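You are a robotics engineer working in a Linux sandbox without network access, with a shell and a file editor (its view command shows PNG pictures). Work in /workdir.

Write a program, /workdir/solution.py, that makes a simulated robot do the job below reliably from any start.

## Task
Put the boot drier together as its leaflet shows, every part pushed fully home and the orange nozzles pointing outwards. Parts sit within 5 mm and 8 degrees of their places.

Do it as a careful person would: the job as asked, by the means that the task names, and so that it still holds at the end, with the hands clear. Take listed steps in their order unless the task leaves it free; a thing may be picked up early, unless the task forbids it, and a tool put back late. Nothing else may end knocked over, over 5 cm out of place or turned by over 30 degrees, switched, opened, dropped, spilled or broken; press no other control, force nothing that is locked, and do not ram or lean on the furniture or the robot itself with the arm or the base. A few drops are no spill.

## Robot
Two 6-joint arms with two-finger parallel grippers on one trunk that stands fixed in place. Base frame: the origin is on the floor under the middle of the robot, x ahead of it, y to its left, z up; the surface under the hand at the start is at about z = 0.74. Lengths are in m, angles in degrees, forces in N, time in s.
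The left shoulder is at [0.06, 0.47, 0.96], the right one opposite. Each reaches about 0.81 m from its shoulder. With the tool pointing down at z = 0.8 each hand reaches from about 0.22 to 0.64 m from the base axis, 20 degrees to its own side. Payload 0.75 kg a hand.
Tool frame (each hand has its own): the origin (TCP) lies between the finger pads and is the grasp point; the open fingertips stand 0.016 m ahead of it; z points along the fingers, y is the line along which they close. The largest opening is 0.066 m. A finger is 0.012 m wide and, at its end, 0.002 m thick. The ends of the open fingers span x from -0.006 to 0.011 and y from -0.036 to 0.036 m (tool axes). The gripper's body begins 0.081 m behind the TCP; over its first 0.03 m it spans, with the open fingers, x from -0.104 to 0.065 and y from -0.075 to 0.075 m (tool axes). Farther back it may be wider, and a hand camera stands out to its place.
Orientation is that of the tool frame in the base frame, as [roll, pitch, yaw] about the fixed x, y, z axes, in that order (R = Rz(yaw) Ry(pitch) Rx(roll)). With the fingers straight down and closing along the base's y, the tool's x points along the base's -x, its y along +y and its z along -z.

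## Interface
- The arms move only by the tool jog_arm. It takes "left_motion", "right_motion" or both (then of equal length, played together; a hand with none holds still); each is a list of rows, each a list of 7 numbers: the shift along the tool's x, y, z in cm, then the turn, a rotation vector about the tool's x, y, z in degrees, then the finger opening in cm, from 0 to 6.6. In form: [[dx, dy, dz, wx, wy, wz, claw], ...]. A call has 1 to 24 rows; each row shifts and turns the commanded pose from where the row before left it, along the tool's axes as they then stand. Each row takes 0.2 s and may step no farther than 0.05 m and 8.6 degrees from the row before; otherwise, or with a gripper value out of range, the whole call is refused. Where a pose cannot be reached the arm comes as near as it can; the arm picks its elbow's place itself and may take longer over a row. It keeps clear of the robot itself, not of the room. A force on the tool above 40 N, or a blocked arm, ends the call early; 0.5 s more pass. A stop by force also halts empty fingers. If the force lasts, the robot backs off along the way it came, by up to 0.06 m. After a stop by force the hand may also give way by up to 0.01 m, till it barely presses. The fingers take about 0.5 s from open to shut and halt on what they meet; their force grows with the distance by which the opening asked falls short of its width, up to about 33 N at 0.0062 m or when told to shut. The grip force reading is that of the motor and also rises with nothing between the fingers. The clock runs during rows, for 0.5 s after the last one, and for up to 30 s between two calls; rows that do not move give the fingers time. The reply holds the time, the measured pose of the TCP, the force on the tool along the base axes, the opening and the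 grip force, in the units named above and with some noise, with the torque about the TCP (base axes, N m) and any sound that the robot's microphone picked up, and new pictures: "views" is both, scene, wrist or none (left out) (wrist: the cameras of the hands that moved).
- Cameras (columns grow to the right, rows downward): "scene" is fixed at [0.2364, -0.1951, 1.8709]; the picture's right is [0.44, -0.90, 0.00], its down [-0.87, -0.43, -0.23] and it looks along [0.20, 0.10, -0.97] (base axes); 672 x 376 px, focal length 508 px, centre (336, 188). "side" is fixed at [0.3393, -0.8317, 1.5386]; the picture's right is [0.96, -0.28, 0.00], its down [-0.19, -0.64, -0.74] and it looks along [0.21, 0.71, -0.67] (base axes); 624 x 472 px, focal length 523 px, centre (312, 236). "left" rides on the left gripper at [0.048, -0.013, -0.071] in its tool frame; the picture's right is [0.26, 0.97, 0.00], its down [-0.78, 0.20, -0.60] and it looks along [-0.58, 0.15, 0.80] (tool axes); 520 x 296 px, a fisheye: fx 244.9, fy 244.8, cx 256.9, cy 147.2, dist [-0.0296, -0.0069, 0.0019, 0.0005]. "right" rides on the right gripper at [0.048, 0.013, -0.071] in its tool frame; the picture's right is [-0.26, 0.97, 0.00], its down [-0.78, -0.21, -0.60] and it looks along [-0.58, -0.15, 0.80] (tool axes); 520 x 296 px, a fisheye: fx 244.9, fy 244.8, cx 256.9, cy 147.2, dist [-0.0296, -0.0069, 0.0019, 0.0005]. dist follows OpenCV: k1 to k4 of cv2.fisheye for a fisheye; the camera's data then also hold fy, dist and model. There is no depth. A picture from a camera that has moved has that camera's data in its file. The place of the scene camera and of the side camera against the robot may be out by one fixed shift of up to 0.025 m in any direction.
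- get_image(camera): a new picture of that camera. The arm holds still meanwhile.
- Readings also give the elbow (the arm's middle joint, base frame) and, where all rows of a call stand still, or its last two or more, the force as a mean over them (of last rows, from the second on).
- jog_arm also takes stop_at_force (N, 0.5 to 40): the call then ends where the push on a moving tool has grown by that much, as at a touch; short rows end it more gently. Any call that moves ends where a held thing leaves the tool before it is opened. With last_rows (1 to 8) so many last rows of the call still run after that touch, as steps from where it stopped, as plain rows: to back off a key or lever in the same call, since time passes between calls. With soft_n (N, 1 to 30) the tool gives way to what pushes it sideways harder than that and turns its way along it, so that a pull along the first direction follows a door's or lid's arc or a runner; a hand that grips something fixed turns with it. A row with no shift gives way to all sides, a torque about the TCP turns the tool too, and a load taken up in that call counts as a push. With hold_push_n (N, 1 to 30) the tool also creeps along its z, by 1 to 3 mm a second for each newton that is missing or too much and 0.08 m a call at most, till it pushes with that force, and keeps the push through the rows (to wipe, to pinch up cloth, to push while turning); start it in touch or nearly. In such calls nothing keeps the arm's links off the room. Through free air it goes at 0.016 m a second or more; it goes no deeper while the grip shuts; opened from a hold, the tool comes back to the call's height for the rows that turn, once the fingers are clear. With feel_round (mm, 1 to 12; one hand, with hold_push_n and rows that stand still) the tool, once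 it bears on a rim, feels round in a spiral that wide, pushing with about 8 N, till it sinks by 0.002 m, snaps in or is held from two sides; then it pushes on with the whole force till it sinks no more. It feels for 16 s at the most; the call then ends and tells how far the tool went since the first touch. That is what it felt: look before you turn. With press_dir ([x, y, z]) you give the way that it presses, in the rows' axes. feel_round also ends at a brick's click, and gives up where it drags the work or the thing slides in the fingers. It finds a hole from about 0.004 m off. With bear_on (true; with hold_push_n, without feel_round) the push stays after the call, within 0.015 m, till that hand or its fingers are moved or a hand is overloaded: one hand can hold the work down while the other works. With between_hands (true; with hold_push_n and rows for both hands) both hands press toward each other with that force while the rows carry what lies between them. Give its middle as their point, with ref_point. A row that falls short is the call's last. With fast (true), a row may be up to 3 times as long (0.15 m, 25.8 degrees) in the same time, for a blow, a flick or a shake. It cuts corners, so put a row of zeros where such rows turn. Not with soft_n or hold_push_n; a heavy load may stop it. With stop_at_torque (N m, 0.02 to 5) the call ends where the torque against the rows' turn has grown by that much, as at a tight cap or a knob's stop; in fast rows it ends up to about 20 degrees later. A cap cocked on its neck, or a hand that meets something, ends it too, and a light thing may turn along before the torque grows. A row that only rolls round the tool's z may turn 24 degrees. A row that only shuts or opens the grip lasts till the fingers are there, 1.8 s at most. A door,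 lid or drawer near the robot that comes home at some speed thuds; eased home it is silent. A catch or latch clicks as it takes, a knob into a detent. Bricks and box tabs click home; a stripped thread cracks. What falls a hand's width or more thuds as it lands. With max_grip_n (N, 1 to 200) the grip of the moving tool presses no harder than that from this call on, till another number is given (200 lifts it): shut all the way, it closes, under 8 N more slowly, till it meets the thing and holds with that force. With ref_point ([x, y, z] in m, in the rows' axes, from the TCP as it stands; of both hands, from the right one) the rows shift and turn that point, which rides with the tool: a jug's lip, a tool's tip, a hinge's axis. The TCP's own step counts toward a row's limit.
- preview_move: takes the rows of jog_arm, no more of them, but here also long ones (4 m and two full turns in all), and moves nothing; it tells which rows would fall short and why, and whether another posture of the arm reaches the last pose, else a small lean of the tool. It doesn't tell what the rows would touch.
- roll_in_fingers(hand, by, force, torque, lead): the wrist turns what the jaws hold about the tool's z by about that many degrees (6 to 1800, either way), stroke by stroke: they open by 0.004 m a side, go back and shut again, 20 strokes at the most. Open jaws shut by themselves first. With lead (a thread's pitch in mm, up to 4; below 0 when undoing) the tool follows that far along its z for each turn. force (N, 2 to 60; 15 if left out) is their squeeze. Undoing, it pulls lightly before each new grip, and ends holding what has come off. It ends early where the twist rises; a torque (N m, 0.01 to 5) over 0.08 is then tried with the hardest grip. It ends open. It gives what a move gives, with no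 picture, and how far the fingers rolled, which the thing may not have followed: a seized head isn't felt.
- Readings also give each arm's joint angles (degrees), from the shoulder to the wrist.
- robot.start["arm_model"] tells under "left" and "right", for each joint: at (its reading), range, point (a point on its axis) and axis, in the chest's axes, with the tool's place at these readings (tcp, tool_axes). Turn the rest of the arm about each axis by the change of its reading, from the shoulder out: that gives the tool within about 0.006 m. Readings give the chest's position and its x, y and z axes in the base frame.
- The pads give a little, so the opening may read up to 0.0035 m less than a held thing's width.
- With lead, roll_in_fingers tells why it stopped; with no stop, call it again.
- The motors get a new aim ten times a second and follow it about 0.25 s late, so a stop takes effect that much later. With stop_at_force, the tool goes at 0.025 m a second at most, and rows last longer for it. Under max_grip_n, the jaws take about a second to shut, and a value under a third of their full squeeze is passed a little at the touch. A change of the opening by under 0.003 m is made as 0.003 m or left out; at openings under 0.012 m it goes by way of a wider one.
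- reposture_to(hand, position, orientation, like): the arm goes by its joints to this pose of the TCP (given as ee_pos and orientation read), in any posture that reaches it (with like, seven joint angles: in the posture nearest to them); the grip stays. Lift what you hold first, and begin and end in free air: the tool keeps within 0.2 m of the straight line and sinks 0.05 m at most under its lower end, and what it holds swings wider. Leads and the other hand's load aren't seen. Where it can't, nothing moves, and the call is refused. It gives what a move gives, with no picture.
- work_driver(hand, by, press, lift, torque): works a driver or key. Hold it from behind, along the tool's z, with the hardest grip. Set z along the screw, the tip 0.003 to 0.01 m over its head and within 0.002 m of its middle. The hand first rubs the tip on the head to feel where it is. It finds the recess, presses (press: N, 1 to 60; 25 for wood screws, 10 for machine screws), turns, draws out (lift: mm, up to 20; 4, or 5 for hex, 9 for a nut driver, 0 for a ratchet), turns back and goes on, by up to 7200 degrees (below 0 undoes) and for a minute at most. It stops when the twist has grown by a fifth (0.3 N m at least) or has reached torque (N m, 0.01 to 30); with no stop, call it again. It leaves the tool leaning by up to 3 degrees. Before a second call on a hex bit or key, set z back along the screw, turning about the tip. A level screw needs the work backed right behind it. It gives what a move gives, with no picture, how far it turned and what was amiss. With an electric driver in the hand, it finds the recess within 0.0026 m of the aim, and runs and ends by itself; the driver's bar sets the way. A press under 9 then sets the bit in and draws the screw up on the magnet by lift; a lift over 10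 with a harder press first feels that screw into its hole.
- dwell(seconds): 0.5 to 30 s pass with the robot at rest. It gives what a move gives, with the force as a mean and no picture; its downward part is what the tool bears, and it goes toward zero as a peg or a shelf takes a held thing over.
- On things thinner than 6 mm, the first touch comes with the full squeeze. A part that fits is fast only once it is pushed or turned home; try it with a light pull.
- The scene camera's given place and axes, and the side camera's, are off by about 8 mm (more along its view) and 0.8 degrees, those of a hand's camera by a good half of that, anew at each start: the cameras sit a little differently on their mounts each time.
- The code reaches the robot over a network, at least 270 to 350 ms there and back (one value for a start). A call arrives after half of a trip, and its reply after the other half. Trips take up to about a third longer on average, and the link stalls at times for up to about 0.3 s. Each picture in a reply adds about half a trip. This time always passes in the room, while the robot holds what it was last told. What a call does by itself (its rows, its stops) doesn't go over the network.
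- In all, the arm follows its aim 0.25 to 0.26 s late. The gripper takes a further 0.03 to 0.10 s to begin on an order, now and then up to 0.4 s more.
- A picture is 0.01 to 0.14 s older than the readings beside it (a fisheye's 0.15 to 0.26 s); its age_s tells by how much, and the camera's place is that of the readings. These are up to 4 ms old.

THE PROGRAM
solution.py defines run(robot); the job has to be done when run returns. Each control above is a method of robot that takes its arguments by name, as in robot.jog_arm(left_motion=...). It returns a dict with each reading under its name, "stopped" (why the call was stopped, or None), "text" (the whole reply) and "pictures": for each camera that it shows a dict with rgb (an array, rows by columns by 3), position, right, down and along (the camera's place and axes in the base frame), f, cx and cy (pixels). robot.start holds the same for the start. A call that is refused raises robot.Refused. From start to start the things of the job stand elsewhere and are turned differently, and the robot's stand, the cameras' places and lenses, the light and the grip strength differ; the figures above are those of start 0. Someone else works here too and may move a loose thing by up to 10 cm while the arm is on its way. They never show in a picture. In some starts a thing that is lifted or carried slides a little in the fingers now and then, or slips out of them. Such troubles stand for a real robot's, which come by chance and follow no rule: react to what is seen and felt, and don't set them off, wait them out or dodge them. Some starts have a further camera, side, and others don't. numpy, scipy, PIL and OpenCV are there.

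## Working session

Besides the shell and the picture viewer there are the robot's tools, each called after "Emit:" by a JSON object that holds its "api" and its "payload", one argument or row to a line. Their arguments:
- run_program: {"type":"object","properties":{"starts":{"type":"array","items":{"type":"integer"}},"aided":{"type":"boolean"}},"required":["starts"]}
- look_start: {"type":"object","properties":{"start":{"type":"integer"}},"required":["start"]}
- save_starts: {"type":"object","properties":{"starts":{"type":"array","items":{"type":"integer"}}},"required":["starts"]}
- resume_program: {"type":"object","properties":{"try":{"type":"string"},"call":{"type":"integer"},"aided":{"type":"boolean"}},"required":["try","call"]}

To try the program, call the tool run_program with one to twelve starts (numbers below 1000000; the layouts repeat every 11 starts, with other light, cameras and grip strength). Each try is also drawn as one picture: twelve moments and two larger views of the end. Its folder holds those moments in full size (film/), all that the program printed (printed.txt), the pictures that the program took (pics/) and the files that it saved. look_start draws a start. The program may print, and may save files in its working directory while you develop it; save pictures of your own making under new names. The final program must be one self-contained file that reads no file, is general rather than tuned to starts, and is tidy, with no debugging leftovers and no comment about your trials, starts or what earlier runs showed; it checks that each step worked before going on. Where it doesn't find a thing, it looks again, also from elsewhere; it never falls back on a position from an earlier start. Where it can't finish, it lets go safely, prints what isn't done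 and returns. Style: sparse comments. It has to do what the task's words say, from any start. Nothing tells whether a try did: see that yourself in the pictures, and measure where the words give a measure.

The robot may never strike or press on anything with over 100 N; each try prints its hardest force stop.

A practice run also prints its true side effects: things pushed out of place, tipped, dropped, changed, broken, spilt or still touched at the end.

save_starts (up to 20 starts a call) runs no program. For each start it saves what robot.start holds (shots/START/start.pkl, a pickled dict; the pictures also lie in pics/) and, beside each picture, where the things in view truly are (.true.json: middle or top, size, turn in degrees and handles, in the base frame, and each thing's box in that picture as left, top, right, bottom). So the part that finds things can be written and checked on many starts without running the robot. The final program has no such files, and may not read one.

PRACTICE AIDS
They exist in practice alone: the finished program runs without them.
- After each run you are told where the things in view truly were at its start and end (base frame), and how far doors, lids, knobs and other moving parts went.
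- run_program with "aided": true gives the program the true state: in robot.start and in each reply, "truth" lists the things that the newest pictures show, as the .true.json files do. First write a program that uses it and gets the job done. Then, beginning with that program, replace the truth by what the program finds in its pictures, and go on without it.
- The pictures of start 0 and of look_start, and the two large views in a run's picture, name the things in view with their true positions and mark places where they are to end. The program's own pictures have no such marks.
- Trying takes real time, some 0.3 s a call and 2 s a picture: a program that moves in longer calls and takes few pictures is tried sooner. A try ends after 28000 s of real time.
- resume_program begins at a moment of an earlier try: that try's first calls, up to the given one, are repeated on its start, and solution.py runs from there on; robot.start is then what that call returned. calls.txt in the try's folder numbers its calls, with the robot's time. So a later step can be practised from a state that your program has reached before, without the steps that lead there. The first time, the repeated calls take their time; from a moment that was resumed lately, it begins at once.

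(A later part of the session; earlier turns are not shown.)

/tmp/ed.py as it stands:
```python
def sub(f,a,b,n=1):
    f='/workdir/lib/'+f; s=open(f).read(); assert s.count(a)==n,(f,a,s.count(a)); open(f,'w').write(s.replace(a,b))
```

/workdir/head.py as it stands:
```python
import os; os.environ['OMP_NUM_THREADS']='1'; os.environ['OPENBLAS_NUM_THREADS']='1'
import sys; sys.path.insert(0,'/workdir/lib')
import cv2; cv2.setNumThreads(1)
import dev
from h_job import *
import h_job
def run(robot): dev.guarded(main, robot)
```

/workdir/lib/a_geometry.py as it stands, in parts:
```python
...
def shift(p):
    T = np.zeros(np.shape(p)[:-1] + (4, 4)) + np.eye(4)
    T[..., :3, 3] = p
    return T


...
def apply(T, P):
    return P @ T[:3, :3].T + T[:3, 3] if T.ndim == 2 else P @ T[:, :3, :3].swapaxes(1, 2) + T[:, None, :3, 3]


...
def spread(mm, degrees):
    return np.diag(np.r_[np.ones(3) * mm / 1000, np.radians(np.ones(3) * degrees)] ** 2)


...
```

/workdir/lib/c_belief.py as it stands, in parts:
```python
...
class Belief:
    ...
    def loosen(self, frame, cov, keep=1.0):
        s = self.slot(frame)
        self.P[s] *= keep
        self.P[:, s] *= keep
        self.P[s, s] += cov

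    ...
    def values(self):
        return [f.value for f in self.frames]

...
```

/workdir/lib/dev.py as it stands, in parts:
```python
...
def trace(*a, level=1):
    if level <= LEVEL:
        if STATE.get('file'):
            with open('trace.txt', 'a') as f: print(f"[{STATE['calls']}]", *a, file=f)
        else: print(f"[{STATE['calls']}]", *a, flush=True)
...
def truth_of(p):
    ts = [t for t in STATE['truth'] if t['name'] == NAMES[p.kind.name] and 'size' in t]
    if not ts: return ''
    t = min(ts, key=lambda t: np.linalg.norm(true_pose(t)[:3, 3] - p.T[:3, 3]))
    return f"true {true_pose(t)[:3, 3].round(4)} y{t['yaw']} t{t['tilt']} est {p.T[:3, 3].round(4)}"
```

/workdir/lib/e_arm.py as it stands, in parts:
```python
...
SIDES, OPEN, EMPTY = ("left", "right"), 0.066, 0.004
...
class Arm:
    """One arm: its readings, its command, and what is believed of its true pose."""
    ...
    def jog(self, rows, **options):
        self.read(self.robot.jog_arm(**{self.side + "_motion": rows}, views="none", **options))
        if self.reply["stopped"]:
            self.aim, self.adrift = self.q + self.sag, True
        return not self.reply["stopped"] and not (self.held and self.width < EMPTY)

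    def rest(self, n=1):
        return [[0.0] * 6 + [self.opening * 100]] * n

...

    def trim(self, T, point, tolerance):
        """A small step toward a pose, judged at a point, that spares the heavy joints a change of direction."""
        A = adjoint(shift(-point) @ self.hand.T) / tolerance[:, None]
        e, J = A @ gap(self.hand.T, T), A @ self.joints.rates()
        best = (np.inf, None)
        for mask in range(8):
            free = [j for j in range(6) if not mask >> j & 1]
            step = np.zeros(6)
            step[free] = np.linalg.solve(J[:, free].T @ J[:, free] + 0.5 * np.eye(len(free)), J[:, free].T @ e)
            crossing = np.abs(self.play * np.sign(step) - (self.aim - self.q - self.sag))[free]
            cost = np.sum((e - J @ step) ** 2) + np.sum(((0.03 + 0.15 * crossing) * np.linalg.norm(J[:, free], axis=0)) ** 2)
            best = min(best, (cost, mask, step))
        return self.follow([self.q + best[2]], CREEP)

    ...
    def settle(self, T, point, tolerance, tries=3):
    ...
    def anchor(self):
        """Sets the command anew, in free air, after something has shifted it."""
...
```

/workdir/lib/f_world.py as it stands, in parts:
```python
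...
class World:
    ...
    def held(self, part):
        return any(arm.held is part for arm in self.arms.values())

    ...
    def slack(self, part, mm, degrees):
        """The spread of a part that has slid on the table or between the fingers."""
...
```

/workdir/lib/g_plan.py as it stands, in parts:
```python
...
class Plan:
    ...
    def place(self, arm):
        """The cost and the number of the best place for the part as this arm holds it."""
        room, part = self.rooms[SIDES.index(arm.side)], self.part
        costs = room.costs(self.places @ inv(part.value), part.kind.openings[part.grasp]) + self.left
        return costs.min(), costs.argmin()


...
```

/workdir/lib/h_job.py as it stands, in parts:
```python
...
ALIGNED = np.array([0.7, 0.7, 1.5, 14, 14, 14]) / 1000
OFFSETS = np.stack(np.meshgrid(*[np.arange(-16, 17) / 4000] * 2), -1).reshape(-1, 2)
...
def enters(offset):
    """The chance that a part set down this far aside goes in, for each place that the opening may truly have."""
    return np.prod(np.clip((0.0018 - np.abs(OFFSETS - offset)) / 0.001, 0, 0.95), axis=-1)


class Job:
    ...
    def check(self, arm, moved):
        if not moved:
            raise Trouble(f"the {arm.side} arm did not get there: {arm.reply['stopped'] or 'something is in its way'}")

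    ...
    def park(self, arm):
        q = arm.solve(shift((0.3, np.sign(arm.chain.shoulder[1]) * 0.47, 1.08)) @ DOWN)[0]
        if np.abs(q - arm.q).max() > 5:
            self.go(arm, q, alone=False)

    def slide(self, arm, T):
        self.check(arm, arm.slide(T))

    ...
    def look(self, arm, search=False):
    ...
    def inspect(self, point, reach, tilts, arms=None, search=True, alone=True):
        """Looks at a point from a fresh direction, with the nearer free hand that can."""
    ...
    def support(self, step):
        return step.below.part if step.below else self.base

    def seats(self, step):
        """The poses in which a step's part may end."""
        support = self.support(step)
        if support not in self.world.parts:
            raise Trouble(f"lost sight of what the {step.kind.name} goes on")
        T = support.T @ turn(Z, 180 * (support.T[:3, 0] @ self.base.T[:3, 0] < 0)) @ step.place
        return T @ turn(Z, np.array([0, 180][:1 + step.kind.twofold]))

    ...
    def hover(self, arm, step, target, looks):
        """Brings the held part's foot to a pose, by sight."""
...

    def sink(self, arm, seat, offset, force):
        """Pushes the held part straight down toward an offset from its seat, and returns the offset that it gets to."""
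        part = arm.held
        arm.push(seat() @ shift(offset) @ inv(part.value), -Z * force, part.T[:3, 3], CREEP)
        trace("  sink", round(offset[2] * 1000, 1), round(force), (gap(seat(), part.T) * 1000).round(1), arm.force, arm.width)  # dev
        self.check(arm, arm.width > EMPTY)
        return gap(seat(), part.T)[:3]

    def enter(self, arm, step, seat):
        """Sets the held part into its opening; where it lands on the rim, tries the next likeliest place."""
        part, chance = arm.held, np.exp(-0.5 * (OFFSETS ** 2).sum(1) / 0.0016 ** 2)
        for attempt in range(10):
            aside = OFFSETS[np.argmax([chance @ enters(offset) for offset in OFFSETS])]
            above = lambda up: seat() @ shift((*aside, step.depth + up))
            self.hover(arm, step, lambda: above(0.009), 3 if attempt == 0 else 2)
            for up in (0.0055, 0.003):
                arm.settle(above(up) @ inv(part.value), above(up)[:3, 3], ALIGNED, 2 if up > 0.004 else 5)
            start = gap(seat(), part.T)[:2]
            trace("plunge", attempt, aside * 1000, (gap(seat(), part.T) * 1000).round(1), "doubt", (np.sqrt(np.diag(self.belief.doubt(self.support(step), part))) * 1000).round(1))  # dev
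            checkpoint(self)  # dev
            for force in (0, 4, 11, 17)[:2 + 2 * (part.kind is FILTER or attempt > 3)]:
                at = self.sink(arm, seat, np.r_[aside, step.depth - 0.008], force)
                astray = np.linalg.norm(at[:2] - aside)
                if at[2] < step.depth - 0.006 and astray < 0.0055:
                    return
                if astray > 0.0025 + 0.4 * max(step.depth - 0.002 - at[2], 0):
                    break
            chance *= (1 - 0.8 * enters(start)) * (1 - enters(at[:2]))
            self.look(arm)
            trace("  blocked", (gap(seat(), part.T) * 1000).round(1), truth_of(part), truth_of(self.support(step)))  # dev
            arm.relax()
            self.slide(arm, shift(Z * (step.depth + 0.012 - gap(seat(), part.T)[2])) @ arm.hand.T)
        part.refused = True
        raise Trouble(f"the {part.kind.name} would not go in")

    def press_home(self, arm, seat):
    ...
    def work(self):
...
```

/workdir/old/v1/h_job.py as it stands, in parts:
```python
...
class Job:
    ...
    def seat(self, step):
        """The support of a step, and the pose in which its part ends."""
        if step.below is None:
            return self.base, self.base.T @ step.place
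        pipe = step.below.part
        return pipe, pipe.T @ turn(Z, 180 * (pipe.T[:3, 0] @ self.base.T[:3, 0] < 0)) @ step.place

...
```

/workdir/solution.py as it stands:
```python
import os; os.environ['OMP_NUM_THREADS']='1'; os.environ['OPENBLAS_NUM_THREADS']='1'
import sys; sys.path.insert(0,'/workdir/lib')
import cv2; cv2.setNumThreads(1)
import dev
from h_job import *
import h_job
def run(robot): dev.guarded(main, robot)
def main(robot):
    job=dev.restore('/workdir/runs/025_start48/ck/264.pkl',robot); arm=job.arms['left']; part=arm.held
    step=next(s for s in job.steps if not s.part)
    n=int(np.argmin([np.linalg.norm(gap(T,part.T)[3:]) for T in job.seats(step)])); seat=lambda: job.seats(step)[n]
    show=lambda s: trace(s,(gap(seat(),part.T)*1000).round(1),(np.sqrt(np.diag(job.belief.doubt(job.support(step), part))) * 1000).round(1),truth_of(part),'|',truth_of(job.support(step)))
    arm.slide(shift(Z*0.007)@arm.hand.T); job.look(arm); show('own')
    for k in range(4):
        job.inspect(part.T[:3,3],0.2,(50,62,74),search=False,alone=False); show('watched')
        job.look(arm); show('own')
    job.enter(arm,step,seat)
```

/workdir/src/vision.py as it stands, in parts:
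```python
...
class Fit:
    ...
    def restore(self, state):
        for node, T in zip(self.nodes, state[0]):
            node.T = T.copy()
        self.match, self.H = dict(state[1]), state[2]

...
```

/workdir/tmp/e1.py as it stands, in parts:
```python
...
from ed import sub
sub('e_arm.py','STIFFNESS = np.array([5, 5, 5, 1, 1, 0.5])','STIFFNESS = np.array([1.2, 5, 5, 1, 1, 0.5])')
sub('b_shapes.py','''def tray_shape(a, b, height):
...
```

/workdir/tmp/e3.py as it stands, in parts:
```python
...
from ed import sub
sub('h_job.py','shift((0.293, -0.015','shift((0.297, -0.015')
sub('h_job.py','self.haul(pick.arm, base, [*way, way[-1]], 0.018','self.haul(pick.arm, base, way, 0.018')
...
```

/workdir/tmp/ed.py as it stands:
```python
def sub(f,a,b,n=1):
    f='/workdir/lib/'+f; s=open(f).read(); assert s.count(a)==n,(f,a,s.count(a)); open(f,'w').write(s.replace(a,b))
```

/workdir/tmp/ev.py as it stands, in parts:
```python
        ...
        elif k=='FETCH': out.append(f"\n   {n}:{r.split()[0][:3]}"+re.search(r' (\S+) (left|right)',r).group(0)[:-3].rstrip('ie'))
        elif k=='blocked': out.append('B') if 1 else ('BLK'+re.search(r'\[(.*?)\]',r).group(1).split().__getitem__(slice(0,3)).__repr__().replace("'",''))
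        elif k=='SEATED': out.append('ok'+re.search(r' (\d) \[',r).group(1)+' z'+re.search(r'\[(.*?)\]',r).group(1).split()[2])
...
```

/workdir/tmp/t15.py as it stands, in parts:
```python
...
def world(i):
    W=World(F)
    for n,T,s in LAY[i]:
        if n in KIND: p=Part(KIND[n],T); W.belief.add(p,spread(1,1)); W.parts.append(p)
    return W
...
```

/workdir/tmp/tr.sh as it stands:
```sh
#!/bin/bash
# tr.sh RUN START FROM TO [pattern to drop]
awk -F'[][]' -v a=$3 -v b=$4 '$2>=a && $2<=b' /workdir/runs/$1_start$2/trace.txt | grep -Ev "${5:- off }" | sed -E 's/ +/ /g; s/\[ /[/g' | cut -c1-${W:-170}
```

View /workdir/tmp/a.png

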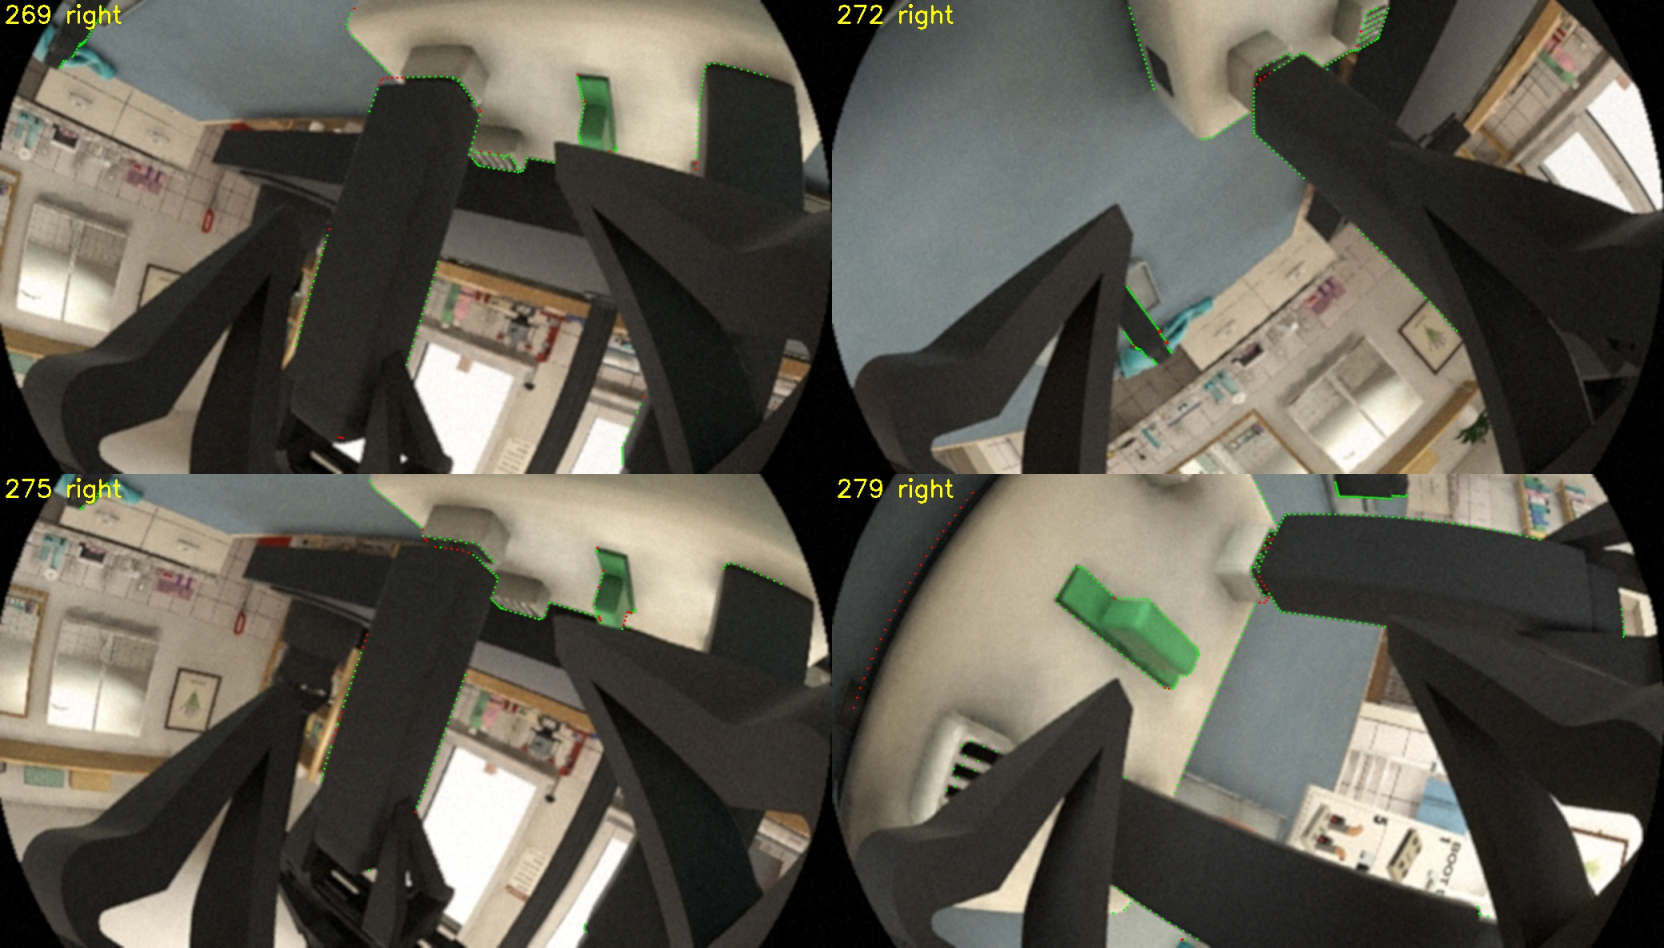

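```bash
cd /workdir && cat head.py - > solution.py <<'E'
def main(robot):
    job=dev.restore('/workdir/runs/025_start48/ck/264.pkl',robot); arm=job.arms['left']; part=arm.held
    step=next(s for s in job.steps if not s.part)
    n=int(np.argmin([np.linalg.norm(gap(T,part.T)[3:]) for T in job.seats(step)])); seat=lambda: job.seats(step)[n]
    show=lambda s: trace(s,(gap(seat(),part.T)*1000).round(1),arm.force,arm.reply['time_s'])
    arm.slide(shift(Z*0.007)@arm.hand.T)
    for x,y,w,F in [(0,0,3,8),(0,0,5,8),(0,2,3,8),(2,0,5,8),(-2,0,5,8),(0,-2,5,8),(2,2,6,5),(-2,-2,6,5),(2,-2,6,12),(-2,2,6,12)]:
        aside=np.array([x,y])/1000
        above = lambda up: seat() @ shift((*aside, step.depth + up))
        job.hover(arm, step, lambda: above(0.009), 1)
        trace('truth',truth_of(part),truth_of(job.base))
        for up in (0.0055, 0.003):
            arm.settle(above(up) @ inv(part.value), above(up)[:3, 3], ALIGNED, 2)
        show(f'START {x} {y} w{w} F{F}')
        at=job.sink(arm, seat, np.r_[aside, step.depth - 0.006], 0)
        if at[2]>step.depth-0.0045:
            arm.jog(arm.rest(2),hold_push_n=F,feel_round=w,press_dir=(-Z@arm.hand.T[:3,:3]).tolist()); show('FELT')
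            arm.aim=arm.q.copy()
        arm.jog([[*(np.r_[0,0,0.8]@arm.hand.T[:3,:3]).tolist(),0,0,0,0]]*(5 if gap(seat(),part.T)[2]<0.01 else 3)); show('up'); arm.anchor(); job.look(arm)
E
```

```text
(no output)
```

Emit:
{"api": "resume_program", "payload": {
  "try": "025_start48",
  "call": 264,
  "aided": true
}}

```text
start 48: the program ran to its end; ended at 801 s after 121 calls; force stops 0; side effects: boots long1 is still touched; picture: runs/027_start48/film.png
truly, at the start (base frame, m): boot drier base middle [0.598, 0.129, 0.777], turned -88.0 degrees; long pipe middle [0.602, 0.423, 0.823], turned -99.0 degrees; short pipe middle [0.513, 0.437, 0.788], turned -99.0 degrees; boot nozzle middle [0.524, -0.111, 0.783], turned -91.0 degrees; glove paddle middle [0.439, -0.113, 0.788], turned -91.0 degrees; long pipe middle [0.588, 0.334, 0.823], turned -99.0 degrees; short pipe middle [0.499, 0.348, 0.788], turned -99.0 degrees; boot nozzle middle [0.631, -0.241, 0.783], turned 75.0 degrees; glove paddle middle [0.539, -0.237, 0.788], turned -117.0 degrees; charcoal filter middle [0.623, -0.169, 0.774], turned -91.0 degrees; pipe tray middle [0.55, 0.386, 0.746], turned -99.0 degrees; yellow t-shirt middle [0.583, -0.451, 0.772], its own corners (two of the hem, then the upper outer ends) [[0.504, -0.455, 0.741], [0.576, -0.447, 0.741], [0.632, -0.549, 0.741], [0.528, -0.374, 0.741]], the middle of its top edge [0.667, -0.473, 0.745], 21% lying open
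truly, at the end (base frame, m): boot drier base middle [0.282, -0.014, 0.777], turned -91.0 degrees; long pipe middle [0.325, -0.085, 0.876], turned -91.0 degrees; short pipe middle [0.513, 0.437, 0.788], turned -99.0 degrees; boot nozzle middle [0.524, -0.112, 0.783], turned -91.0 degrees; glove paddle middle [0.439, -0.114, 0.788], turned -91.0 degrees; long pipe middle [0.312, 0.06, 0.895], turned -90.0 degrees; short pipe middle [0.499, 0.348, 0.788], turned -99.0 degrees; boot nozzle middle [0.631, -0.241, 0.783], turned 75.0 degrees; glove paddle middle [0.538, -0.237, 0.788], turned -117.0 degrees; charcoal filter middle [0.286, -0.013, 0.79], turned 89.0 degrees; nozzle tray middle [0.533, -0.168, 0.748], turned -91.0 degrees; yellow t-shirt middle [0.583, -0.451, 0.772], its own corners (two of the hem, then the upper outer ends) [[0.504, -0.455, 0.741], [0.576, -0.447, 0.741], [0.632, -0.549, 0.741], [0.528, -0.374, 0.741]], the middle of its top edge [0.667, -0.473, 0.745], 21% lying open
```

```bash
cd /workdir; W=200 tmp/tr.sh 027 48 0 945 'off|probe|facing|hover|track|refit' | sed 's/ est / /g; s/the commanded pose is now the measured one//; s/the left tool went since the first touch//'
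```

```text
[269] truth true [0.329 0.054 0.824] y-89.0 t3 [0.337 0.053 0.824] true [0.287 -0.014 0.74 ] y-91.0 t0 [0.294 -0.016 0.74 ]
[273] START 0 0 w3 F8 [0.6 0.1 19.7 -12.4 -7.1 1.4] [4.5 -8.9 0. ] 518.0
[274] sink 11.8 0 [-3.2 -0.3 18.6 -8.8 4.9 -11.8] [-0.6 -0.3 10.9] 0.041
[275] >> jog_arm stopped in row 2 (left hand): it sank and bears again, or is held from two sides;  [': [0.0006, 0.003
[275] FELT [-2.5 -7.4 0.1 -57. 25.2 -31.8] [0.5 -0.1 2.6] 535.6
[276] up [2.2 -3.6 27.6 -40.6 3.9 -28.2] [0.6 -0.2 -4.6] 537.4
[282] truth true [0.328 0.056 0.822] y-89.0 t0 [0.337 0.055 0.821] true [0.287 -0.014 0.74 ] y-91.0 t0 [0.294 -0.016 0.74 ]
[286] START 0 0 w5 F8 [1.7 1.4 18.1 -1.1 -14.4 -2.7] [-1.6 4.8 -0.1] 554.9
[287] sink 11.8 0 [0.3 -0.6 16.2 -6.6 -9.4 -5.9] [-0.4 -1.5 10.9] 0.041
[288] >> jog_arm stopped in row 2 (left hand): it sank and bears again, or is held from two sides;  [': [0.0014, 0.004
[288] FELT [-2.9 -9.8 0.9 -64.3 50.4 -15.1] [0.2 -1.5 3. ] 562.5
[289] up [1.5 -6.2 28.6 -48.8 31.8 -12.7] [1. -0.8 -4.3] 564.4
[294] truth true [0.326 0.054 0.823] y-91.0 t1 [0.335 0.052 0.823] true [0.287 -0.014 0.74 ] y-91.0 t0 [0.294 -0.016 0.74 ]
[298] START 0 2 w3 F8 [0.2 2.2 20. 0.1 -3. 2.5] [-2. 6.4 -1.3] 580.4
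[299] sink 11.8 0 [0.9 -1.1 14.4 -7.7 -4. -3.8] [0.7 -0.8 2.8] 0.0413
[300] >> jog_arm None [': [-0.0011, 0.0007, -0.0001]']
[300] FELT [0.3 -2.4 0.4 -22.1 3.4 -9.2] [2.7 -4.5 7.9] 601.4
[301] up [8. 9.1 18.6 7.8 -29.1 1.1] [0.9 -0.5 -4.6] 603.3
[307] truth true [0.327 0.057 0.824] y-90.0 t1 [0.336 0.055 0.823] true [0.286 -0.014 0.74 ] y-91.0 t0 [0.294 -0.016 0.74 ]
[311] START 2 0 w5 F8 [1.6 0.3 21.7 2.1 7.7 4.8] [-5. 8.1 -2.1] 621.1
[312] sink 11.8 0 [0.4 -1.9 17.2 -9.1 3.7 -7.4] [-0.3 -1.2 9.9] 0.041
[313] >> jog_arm stopped in row 2 (left hand): it sank and bears again, or is held from two sides;  [': [-0.0019, 0.00
[313] FELT [-0.2 -7.4 1.1 -63.1 24.1 -8. ] [0.2 -1.1 2.7] 627.7
[314] up [4.2 -2.9 28.5 -49.8 5.2 -5.4] [0.4 0.3 -4.9] 629.6
[320] truth true [0.326 0.051 0.822] y-90.0 t1 [0.335 0.048 0.822] true [0.286 -0.014 0.74 ] y-91.0 t0 [0.294 -0.016 0.74 ]
[324] START -2 0 w5 F8 [-2.7 0. 21.7 -5. -0.2 3.2] [-0.8 2.5 0.6] 645.6
[325] sink 11.8 0 [-3.6 -2.8 18.7 -14.3 3.8 -9.4] [-1.6 -4.6 13.3] 0.041
[326] >> jog_arm None [': [-0.0112, -0.0002, 0.0001]']
[326] FELT [-5.2 6.5 18.9 -29. 12.4 -6.7] [2.9 -8.8 9.1] 661.9
[327] up [7.2 17.7 20.7 9.5 -30.9 -0.2] [-1.6 4. -4.2] 663.3
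[331] truth true [0.33 0.055 0.822] y-90.0 t1 [0.339 0.054 0.822] true [0.286 -0.014 0.74 ] y-91.0 t0 [0.294 -0.016 0.739]
[335] START 0 -2 w5 F8 [-0.6 -0.3 19.6 11.8 -5.9 1.8] [-4.4 8.7 -2.3] 676.8
[336] sink 11.8 0 [0.4 -2.4 17. -10.3 -8.2 -10.3] [-0.1 -3.1 11.1] 0.041
[337] >> jog_arm stopped in row 2 (left hand): it sank and bears again, or is held from two sides;  [': [0.0, 0.0033, 
[337] FELT [-1. -7.5 1.3 -48.3 30.1 -10.1] [-0.4 -1.4 2.1] 683.7
[338] up [4.2 -2.7 28.8 -34.8 10.1 -5.9] [0.8 -0.5 -5.9] 685.5
[342] truth true [0.326 0.058 0.823] y-91.0 t1 [0.334 0.056 0.823] true [0.286 -0.014 0.74 ] y-91.0 t0 [0.294 -0.016 0.739]
[346] START 2 2 w6 F5 [3. 0.9 19.6 8. 0.6 -0.3] [-1.4 2.1 1.6] 699.2
[347] sink 11.8 0 [1.5 0.2 12.3 -1.9 3.2 -1.8] [3.3 -3.7 2.9] 0.0413
[348] up [6.2 7.8 18.9 16.3 -23.8 -2.3] [0.3 -1.7 -4. ] 703.4
[354] truth true [0.329 0.053 0.822] y-90.0 t1 [0.338 0.051 0.822] true [0.286 -0.014 0.74 ] y-91.0 t0 [0.294 -0.016 0.739]
[357] START -2 -2 w6 F5 [-2.1 -1.6 20.4 -4. -3.5 2.8] [-2.6 4.1 -0.2] 719.7
[358] sink 11.8 0 [-5.2 -3.6 18.9 -11.1 6.1 -3.1] [-1.3 -3.9 11.6] 0.041
[359] >> jog_arm None [': [-0.0095, -0.0072, -0.0005]']
[359] FELT [-12.6 4.4 18.2 -20. 4. 2.2] [5.5 -7.7 6.8] 735.4
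[360] up [-4.1 20.2 21.7 14.8 -31.2 5.5] [0.5 1.1 -4.7] 736.8
[364] truth true [0.33 0.056 0.824] y-90.0 t1 [0.338 0.055 0.823] true [0.286 -0.014 0.74 ] y-91.0 t0 [0.294 -0.016 0.739]
[367] START 2 -2 w6 F12 [1.9 -2.1 21.9 -2.8 4. -2.6] [3. -8.8 -0.6] 749.1
[368] sink 11.8 0 [1.9 -6.1 18.6 -13.9 5.8 -2.3] [-1.6 0.2 11.1] 0.041
[369] >> jog_arm stopped in row 2 (left hand): it sank and bears again, or is held from two sides;  [': [-0.0065, -0.0
[369] FELT [-1.4 -10.5 1. -95.8 25. -4.8] [0.2 -1.6 1.9] 762.1
[370] up [2.8 -6.2 27.9 -82.1 6.9 -2.4] [0.3 1.2 -5.2] 764.0
[376] truth true [0.325 0.055 0.822] y-90.0 t1 [0.334 0.053 0.821] true [0.286 -0.014 0.74 ] y-91.0 t0 [0.294 -0.016 0.739]
[380] START -2 2 w6 F12 [-2. 2.5 20.6 -1.8 0.3 6.2] [-2.9 8.4 -2.4] 781.4
[381] sink 11.8 0 [-3.8 -1.9 18.9 -14.5 4.1 -5.2] [-0.8 -3.4 10.7] 0.0413
[382] >> jog_arm None [': [-0.0113, 0.0002, 0.0002]']
[382] FELT [-6. 7.6 19.2 -27.8 18. -5.5] [2.1 -7.8 9.3] 797.6
[383] up [7.7 16.8 19.5 7.7 -26.8 2.7] [-0.7 -0.5 -4.2] 799.0
```

```bash
cd /workdir && cat > tmp/e4.py <<'E'
import sys; sys.path[:0]=['/workdir/tmp']
from ed import sub
sub('e_arm.py','''    def trim(self, T''','''    def feel(self):
        """Feels round on the rim that the held part bears on, and pushes it in where it sinks."""
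        load = self.aim - self.q
        if self.jog(self.rest(2), hold_push_n=8, feel_round=5, press_dir=(-self.hand.T[2, :3]).tolist()):
            self.aim, self.adrift = self.q + load, True

    def trim(self, T''')
sub('h_job.py','''        """Sets the held part into its opening; where it lands on the rim, tries the next likeliest place."""
        part, chance = arm.held, np.exp(-0.5 * (OFFSETS ** 2).sum(1) / 0.0016 ** 2)
        for attempt in range(10):
''','''        """Sets the held part into its opening. Where it lands on the rim, feels round, then tries the next likeliest place."""
        part, chance = arm.held, np.exp(-0.5 * (OFFSETS ** 2).sum(1) / 0.002 ** 2)
        inside = lambda at: at[2] < step.depth - 0.006 and np.linalg.norm(at[:2] - aside) < 0.0055
        for attempt in range(8):
''')
sub('h_job.py','''            for up in (0.0055, 0.003):
''','''            if attempt in (2, 4, 6):
                self.watch(arm)
            for up in (0.0055, 0.003):
''')
sub('h_job.py','''            for force in (0, 4, 11, 17)[:2 + 2 * (part.kind is FILTER or attempt > 3)]:
                at = self.sink(arm, seat, np.r_[aside, step.depth - 0.008], force)
                astray = np.linalg.norm(at[:2] - aside)
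                if at[2] < step.depth - 0.006 and astray < 0.0055:
                    return
                if astray > 0.0025 + 0.4 * max(step.depth - 0.002 - at[2], 0):
                    break
            chance *= (1 - 0.8 * enters(start)) * (1 - enters(at[:2]))
            self.look(arm)
''','''            for force in (0, 4, 11, 17)[:2 + 2 * (part.kind is FILTER or attempt > 3)]:
                at = self.sink(arm, seat, np.r_[aside, step.depth - 0.008], force)
                if inside(at):
                    return
                if np.linalg.norm(at[:2] - aside) > 0.0025 + 0.4 * max(step.depth - 0.002 - at[2], 0):
                    break
            chance *= (1 - 0.8 * enters(start)) * (1 - enters(at[:2]))
            arm.feel()
            self.check(arm, arm.width > EMPTY)
            self.belief.loosen(part, self.world.slack(part, 1, 3))
            self.look(arm)
            trace("  felt", (gap(seat(), part.T) * 1000).round(1), arm.force, truth_of(part), truth_of(self.support(step)))  # dev
            if inside(gap(seat(), part.T)):
                return
''')
sub('h_job.py','''            trace("  blocked", (gap(seat(), part.T) * 1000).round(1), truth_of(part), truth_of(self.support(step)))  # dev
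''','''            trace("  blocked")  # dev
''')
sub('h_job.py','''gap(seat(), part.T)[2])) @ arm.hand.T)
        part.refused = True
''','''gap(seat(), part.T)[2])) @ arm.hand.T)
            arm.anchor()
        part.refused = True
''')
sub('h_job.py','''    def sink(self, arm''','''    def watch(self, arm):
        """Has the free hand look at the held part's foot from the side."""
        other = next(a for a in self.arms.values() if a is not arm)
        self.belief.loosen(arm.held, spread(1.5, 1))
        self.inspect(arm.held.T[:3, 3], 0.2, (50, 62, 74), [other], search=False, alone=False)
        self.park(other)

    def sink(self, arm''')
E
python tmp/e4.py; sed -i "s/elif k=='blocked'/elif k=='felt': out.append('F')\n        elif k=='blocked'/" tmp/ev.py
cat > stress2.txt <<'E'
import random
_rng = random.Random(5)
_hover, _settle = Job.hover, Arm.settle
_enter = Job.enter
def enter(self, arm, step, seat):
    a = _rng.uniform(0, 7); off = shift(np.array([np.cos(a), np.sin(a), 0]) * _rng.uniform(0.0025, 0.0035))
    state = {'on': True}; _feel = arm.feel; _push = arm.push
    dev.trace('BIAS', off[:2, 3] * 1000)
    Arm.settle = lambda s, T, p, tol, tries=3: _settle(s, off @ T, apply(off, p), tol, tries) if state['on'] else _settle(s, T, p, tol, tries)
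    P, F = Arm.push, Arm.feel
    Arm.push = lambda s, T, *r: P(s, off @ T if state['on'] else T, *r)
    def feel(s): state['on'] = False; F(s)
    Arm.feel = feel
    try: _enter(self, arm, step, seat)
    finally: Arm.settle, Arm.push, Arm.feel = _settle, P, F
Job.enter = enter
main=h_job.run
E
cat head.py - > solution.py <<'E'
def main(robot):
    job=dev.restore('/workdir/runs/025_start48/ck/456.pkl',robot); job.steps=job.steps[:5]; job.work()
E
```

```text
(no output)
```

Emit:
{"api": "resume_program", "payload": {
  "try": "025_start48",
  "call": 456,
  "aided": true
}}

```text
start 48: the program ran to its end; ended at 1039 s after 74 calls; force stops 0; side effects: none; picture: runs/028_start48/film.png
truly, at the start (base frame, m): boot drier base middle [0.598, 0.129, 0.777], turned -88.0 degrees; long pipe middle [0.602, 0.423, 0.823], turned -99.0 degrees; short pipe middle [0.513, 0.437, 0.788], turned -99.0 degrees; boot nozzle middle [0.524, -0.111, 0.783], turned -91.0 degrees; glove paddle middle [0.439, -0.113, 0.788], turned -91.0 degrees; long pipe middle [0.588, 0.334, 0.823], turned -99.0 degrees; short pipe middle [0.499, 0.348, 0.788], turned -99.0 degrees; boot nozzle middle [0.631, -0.241, 0.783], turned 75.0 degrees; glove paddle middle [0.539, -0.237, 0.788], turned -117.0 degrees; charcoal filter middle [0.623, -0.169, 0.774], turned -91.0 degrees; pipe tray middle [0.55, 0.386, 0.746], turned -99.0 degrees; yellow t-shirt middle [0.583, -0.451, 0.772], its own corners (two of the hem, then the upper outer ends) [[0.504, -0.455, 0.741], [0.576, -0.447, 0.741], [0.632, -0.549, 0.741], [0.528, -0.374, 0.741]], the middle of its top edge [0.667, -0.473, 0.745], 21% lying open
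truly, at the end (base frame, m): boot drier base middle [0.283, -0.014, 0.777], turned -91.0 degrees; long pipe middle [0.325, -0.085, 0.876], turned -92.0 degrees; short pipe middle [0.513, 0.437, 0.788], turned -99.0 degrees; boot nozzle middle [0.324, -0.1, 0.976], turned -92.0 degrees; glove paddle middle [0.439, -0.114, 0.788], turned -91.0 degrees; long pipe middle [0.328, 0.055, 0.876], turned 89.0 degrees; short pipe middle [0.499, 0.348, 0.788], turned -99.0 degrees; boot nozzle middle [0.329, 0.068, 0.976], turned 89.0 degrees; glove paddle middle [0.538, -0.237, 0.788], turned -117.0 degrees; charcoal filter middle [0.287, -0.014, 0.79], turned 89.0 degrees; yellow t-shirt middle [0.583, -0.451, 0.772], its own corners (two of the hem, then the upper outer ends) [[0.504, -0.455, 0.741], [0.576, -0.447, 0.741], [0.632, -0.549, 0.741], [0.528, -0.374, 0.741]], the middle of its top edge [0.667, -0.473, 0.745], 21% lying open; pipe tray middle [0.55, 0.386, 0.746], turned -99.0 degrees
```

```bash
cd /workdir; W=230 tmp/tr.sh 028 48 0 945 'off|probe|facing|hover|track|refit|grasp m|gripped' | sed 's/ est / /g; s/the commanded pose is now the measured one//; s/the right tool went since the first touch//' | awk '!/sink/ || /sink 9.8/'
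```

```text
[456] DELIVER nozzle 0.0
[472] plunge 0 [0. 0.] [0.4 -0.2 20.1 2.9 8.6 0.1] doubt [0.9 0.6 1.1 7.8 10. 10.7]
[473] sink 9.8 0 [-2.1 0.9 8.8 1.6 12.5 3.2] [7. 11.1 -0.3] 0.0334
[484] SEATED nozzle 1 [-0.1 0. 0.1 0.5 -1.7 -2.3] true [0.329 0.054 0.937] y89.0 t0 [0.336 0.052 0.936]
[484] FETCH nozzle 0.6 right [0.534 -0.101 0.742] 0 [-0.342 0. -0.94 ] 0.0625 askew 0
[494] DELIVER nozzle 0.0
[508] plunge 0 [0. 0.] [-0.1 0.4 22.1 -6.2 -5.8 1.7] doubt [0.7 0.6 0.7 5.3 5.5 8.1]
[509] sink 9.8 0 [-0.7 0.7 10.8 4.6 0.2 -3. ] [1.3 0.4 2.6] 0.0334
[519] SEATED nozzle 1 [0.5 -0.4 -1. -0.3 -6.7 -9.7] true [0.325 -0.086 0.937] y-92.0 t0 [0.333 -0.089 0.936]
[524] CHECK fil1[1,0,-1,-6,-18,-6] lon2[0,-1,1,-2,-4,-4] lon2[0,0,0,2,0,0] noz2[0,0,-1,1,-2,-7] noz2[0,-1,-1,-1,-6,-9]
```

```bash
cd /workdir && ls && wc -l lib/*.py && cat head.py && cat stress2.txt && cat build.py
```

```text
build.py
doc.txt
head.py
lib
old
pics
runs
shots
solution.py
src
start0
stress.txt
stress2.txt
tmp
tools.py
   128 lib/a_geometry.py
   169 lib/b_shapes.py
   110 lib/c_belief.py
   244 lib/d_vision.py
    87 lib/dev.py
   219 lib/e_arm.py
   328 lib/f_world.py
   190 lib/g_plan.py
   519 lib/h_job.py
  1994 total
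import os; os.environ['OMP_NUM_THREADS']='1'; os.environ['OPENBLAS_NUM_THREADS']='1'
import sys; sys.path.insert(0,'/workdir/lib')
import cv2; cv2.setNumThreads(1)
import dev
from h_job import *
import h_job
def run(robot): dev.guarded(main, robot)
import random
_rng = random.Random(5)
_hover, _settle = Job.hover, Arm.settle
_enter = Job.enter
def enter(self, arm, step, seat):
    a = _rng.uniform(0, 7); off = shift(np.array([np.cos(a), np.sin(a), 0]) * _rng.uniform(0.0025, 0.0035))
    state = {'on': True}; _feel = arm.feel; _push = arm.push
    dev.trace('BIAS', off[:2, 3] * 1000)
    Arm.settle = lambda s, T, p, tol, tries=3: _settle(s, off @ T, apply(off, p), tol, tries) if state['on'] else _settle(s, T, p, tol, tries)
    P, F = Arm.push, Arm.feel
    Arm.push = lambda s, T, *r: P(s, off @ T if state['on'] else T, *r)
    def feel(s): state['on'] = False; F(s)
    Arm.feel = feel
    try: _enter(self, arm, step, seat)
    finally: Arm.settle, Arm.push, Arm.feel = _settle, P, F
Job.enter = enter
main=h_job.run
"""Concatenates lib/ into the self-contained solution.py."""
import re,glob,sys
doc=open('/workdir/doc.txt').read()
out=[doc]
for f in sorted(glob.glob('/workdir/lib/[a-h]_*.py')):
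    L=[l for l in open(f).read().split('\n') if not l.rstrip().endswith('# dev') and not re.match(r'from [a-h]_\w+ import \*',l)]
    out.append('\n'.join(L).strip('\n')+'\n')
s=out[0]+'\n'+'\n\n'.join(out[1:])
s=re.sub(r'\n{4,}','\n\n\n',s)
open(sys.argv[1] if sys.argv[1:] else '/workdir/solution.py','w').write(s)
compile(s,'solution.py','exec'); print(len(s.split('\n')),'lines')
```

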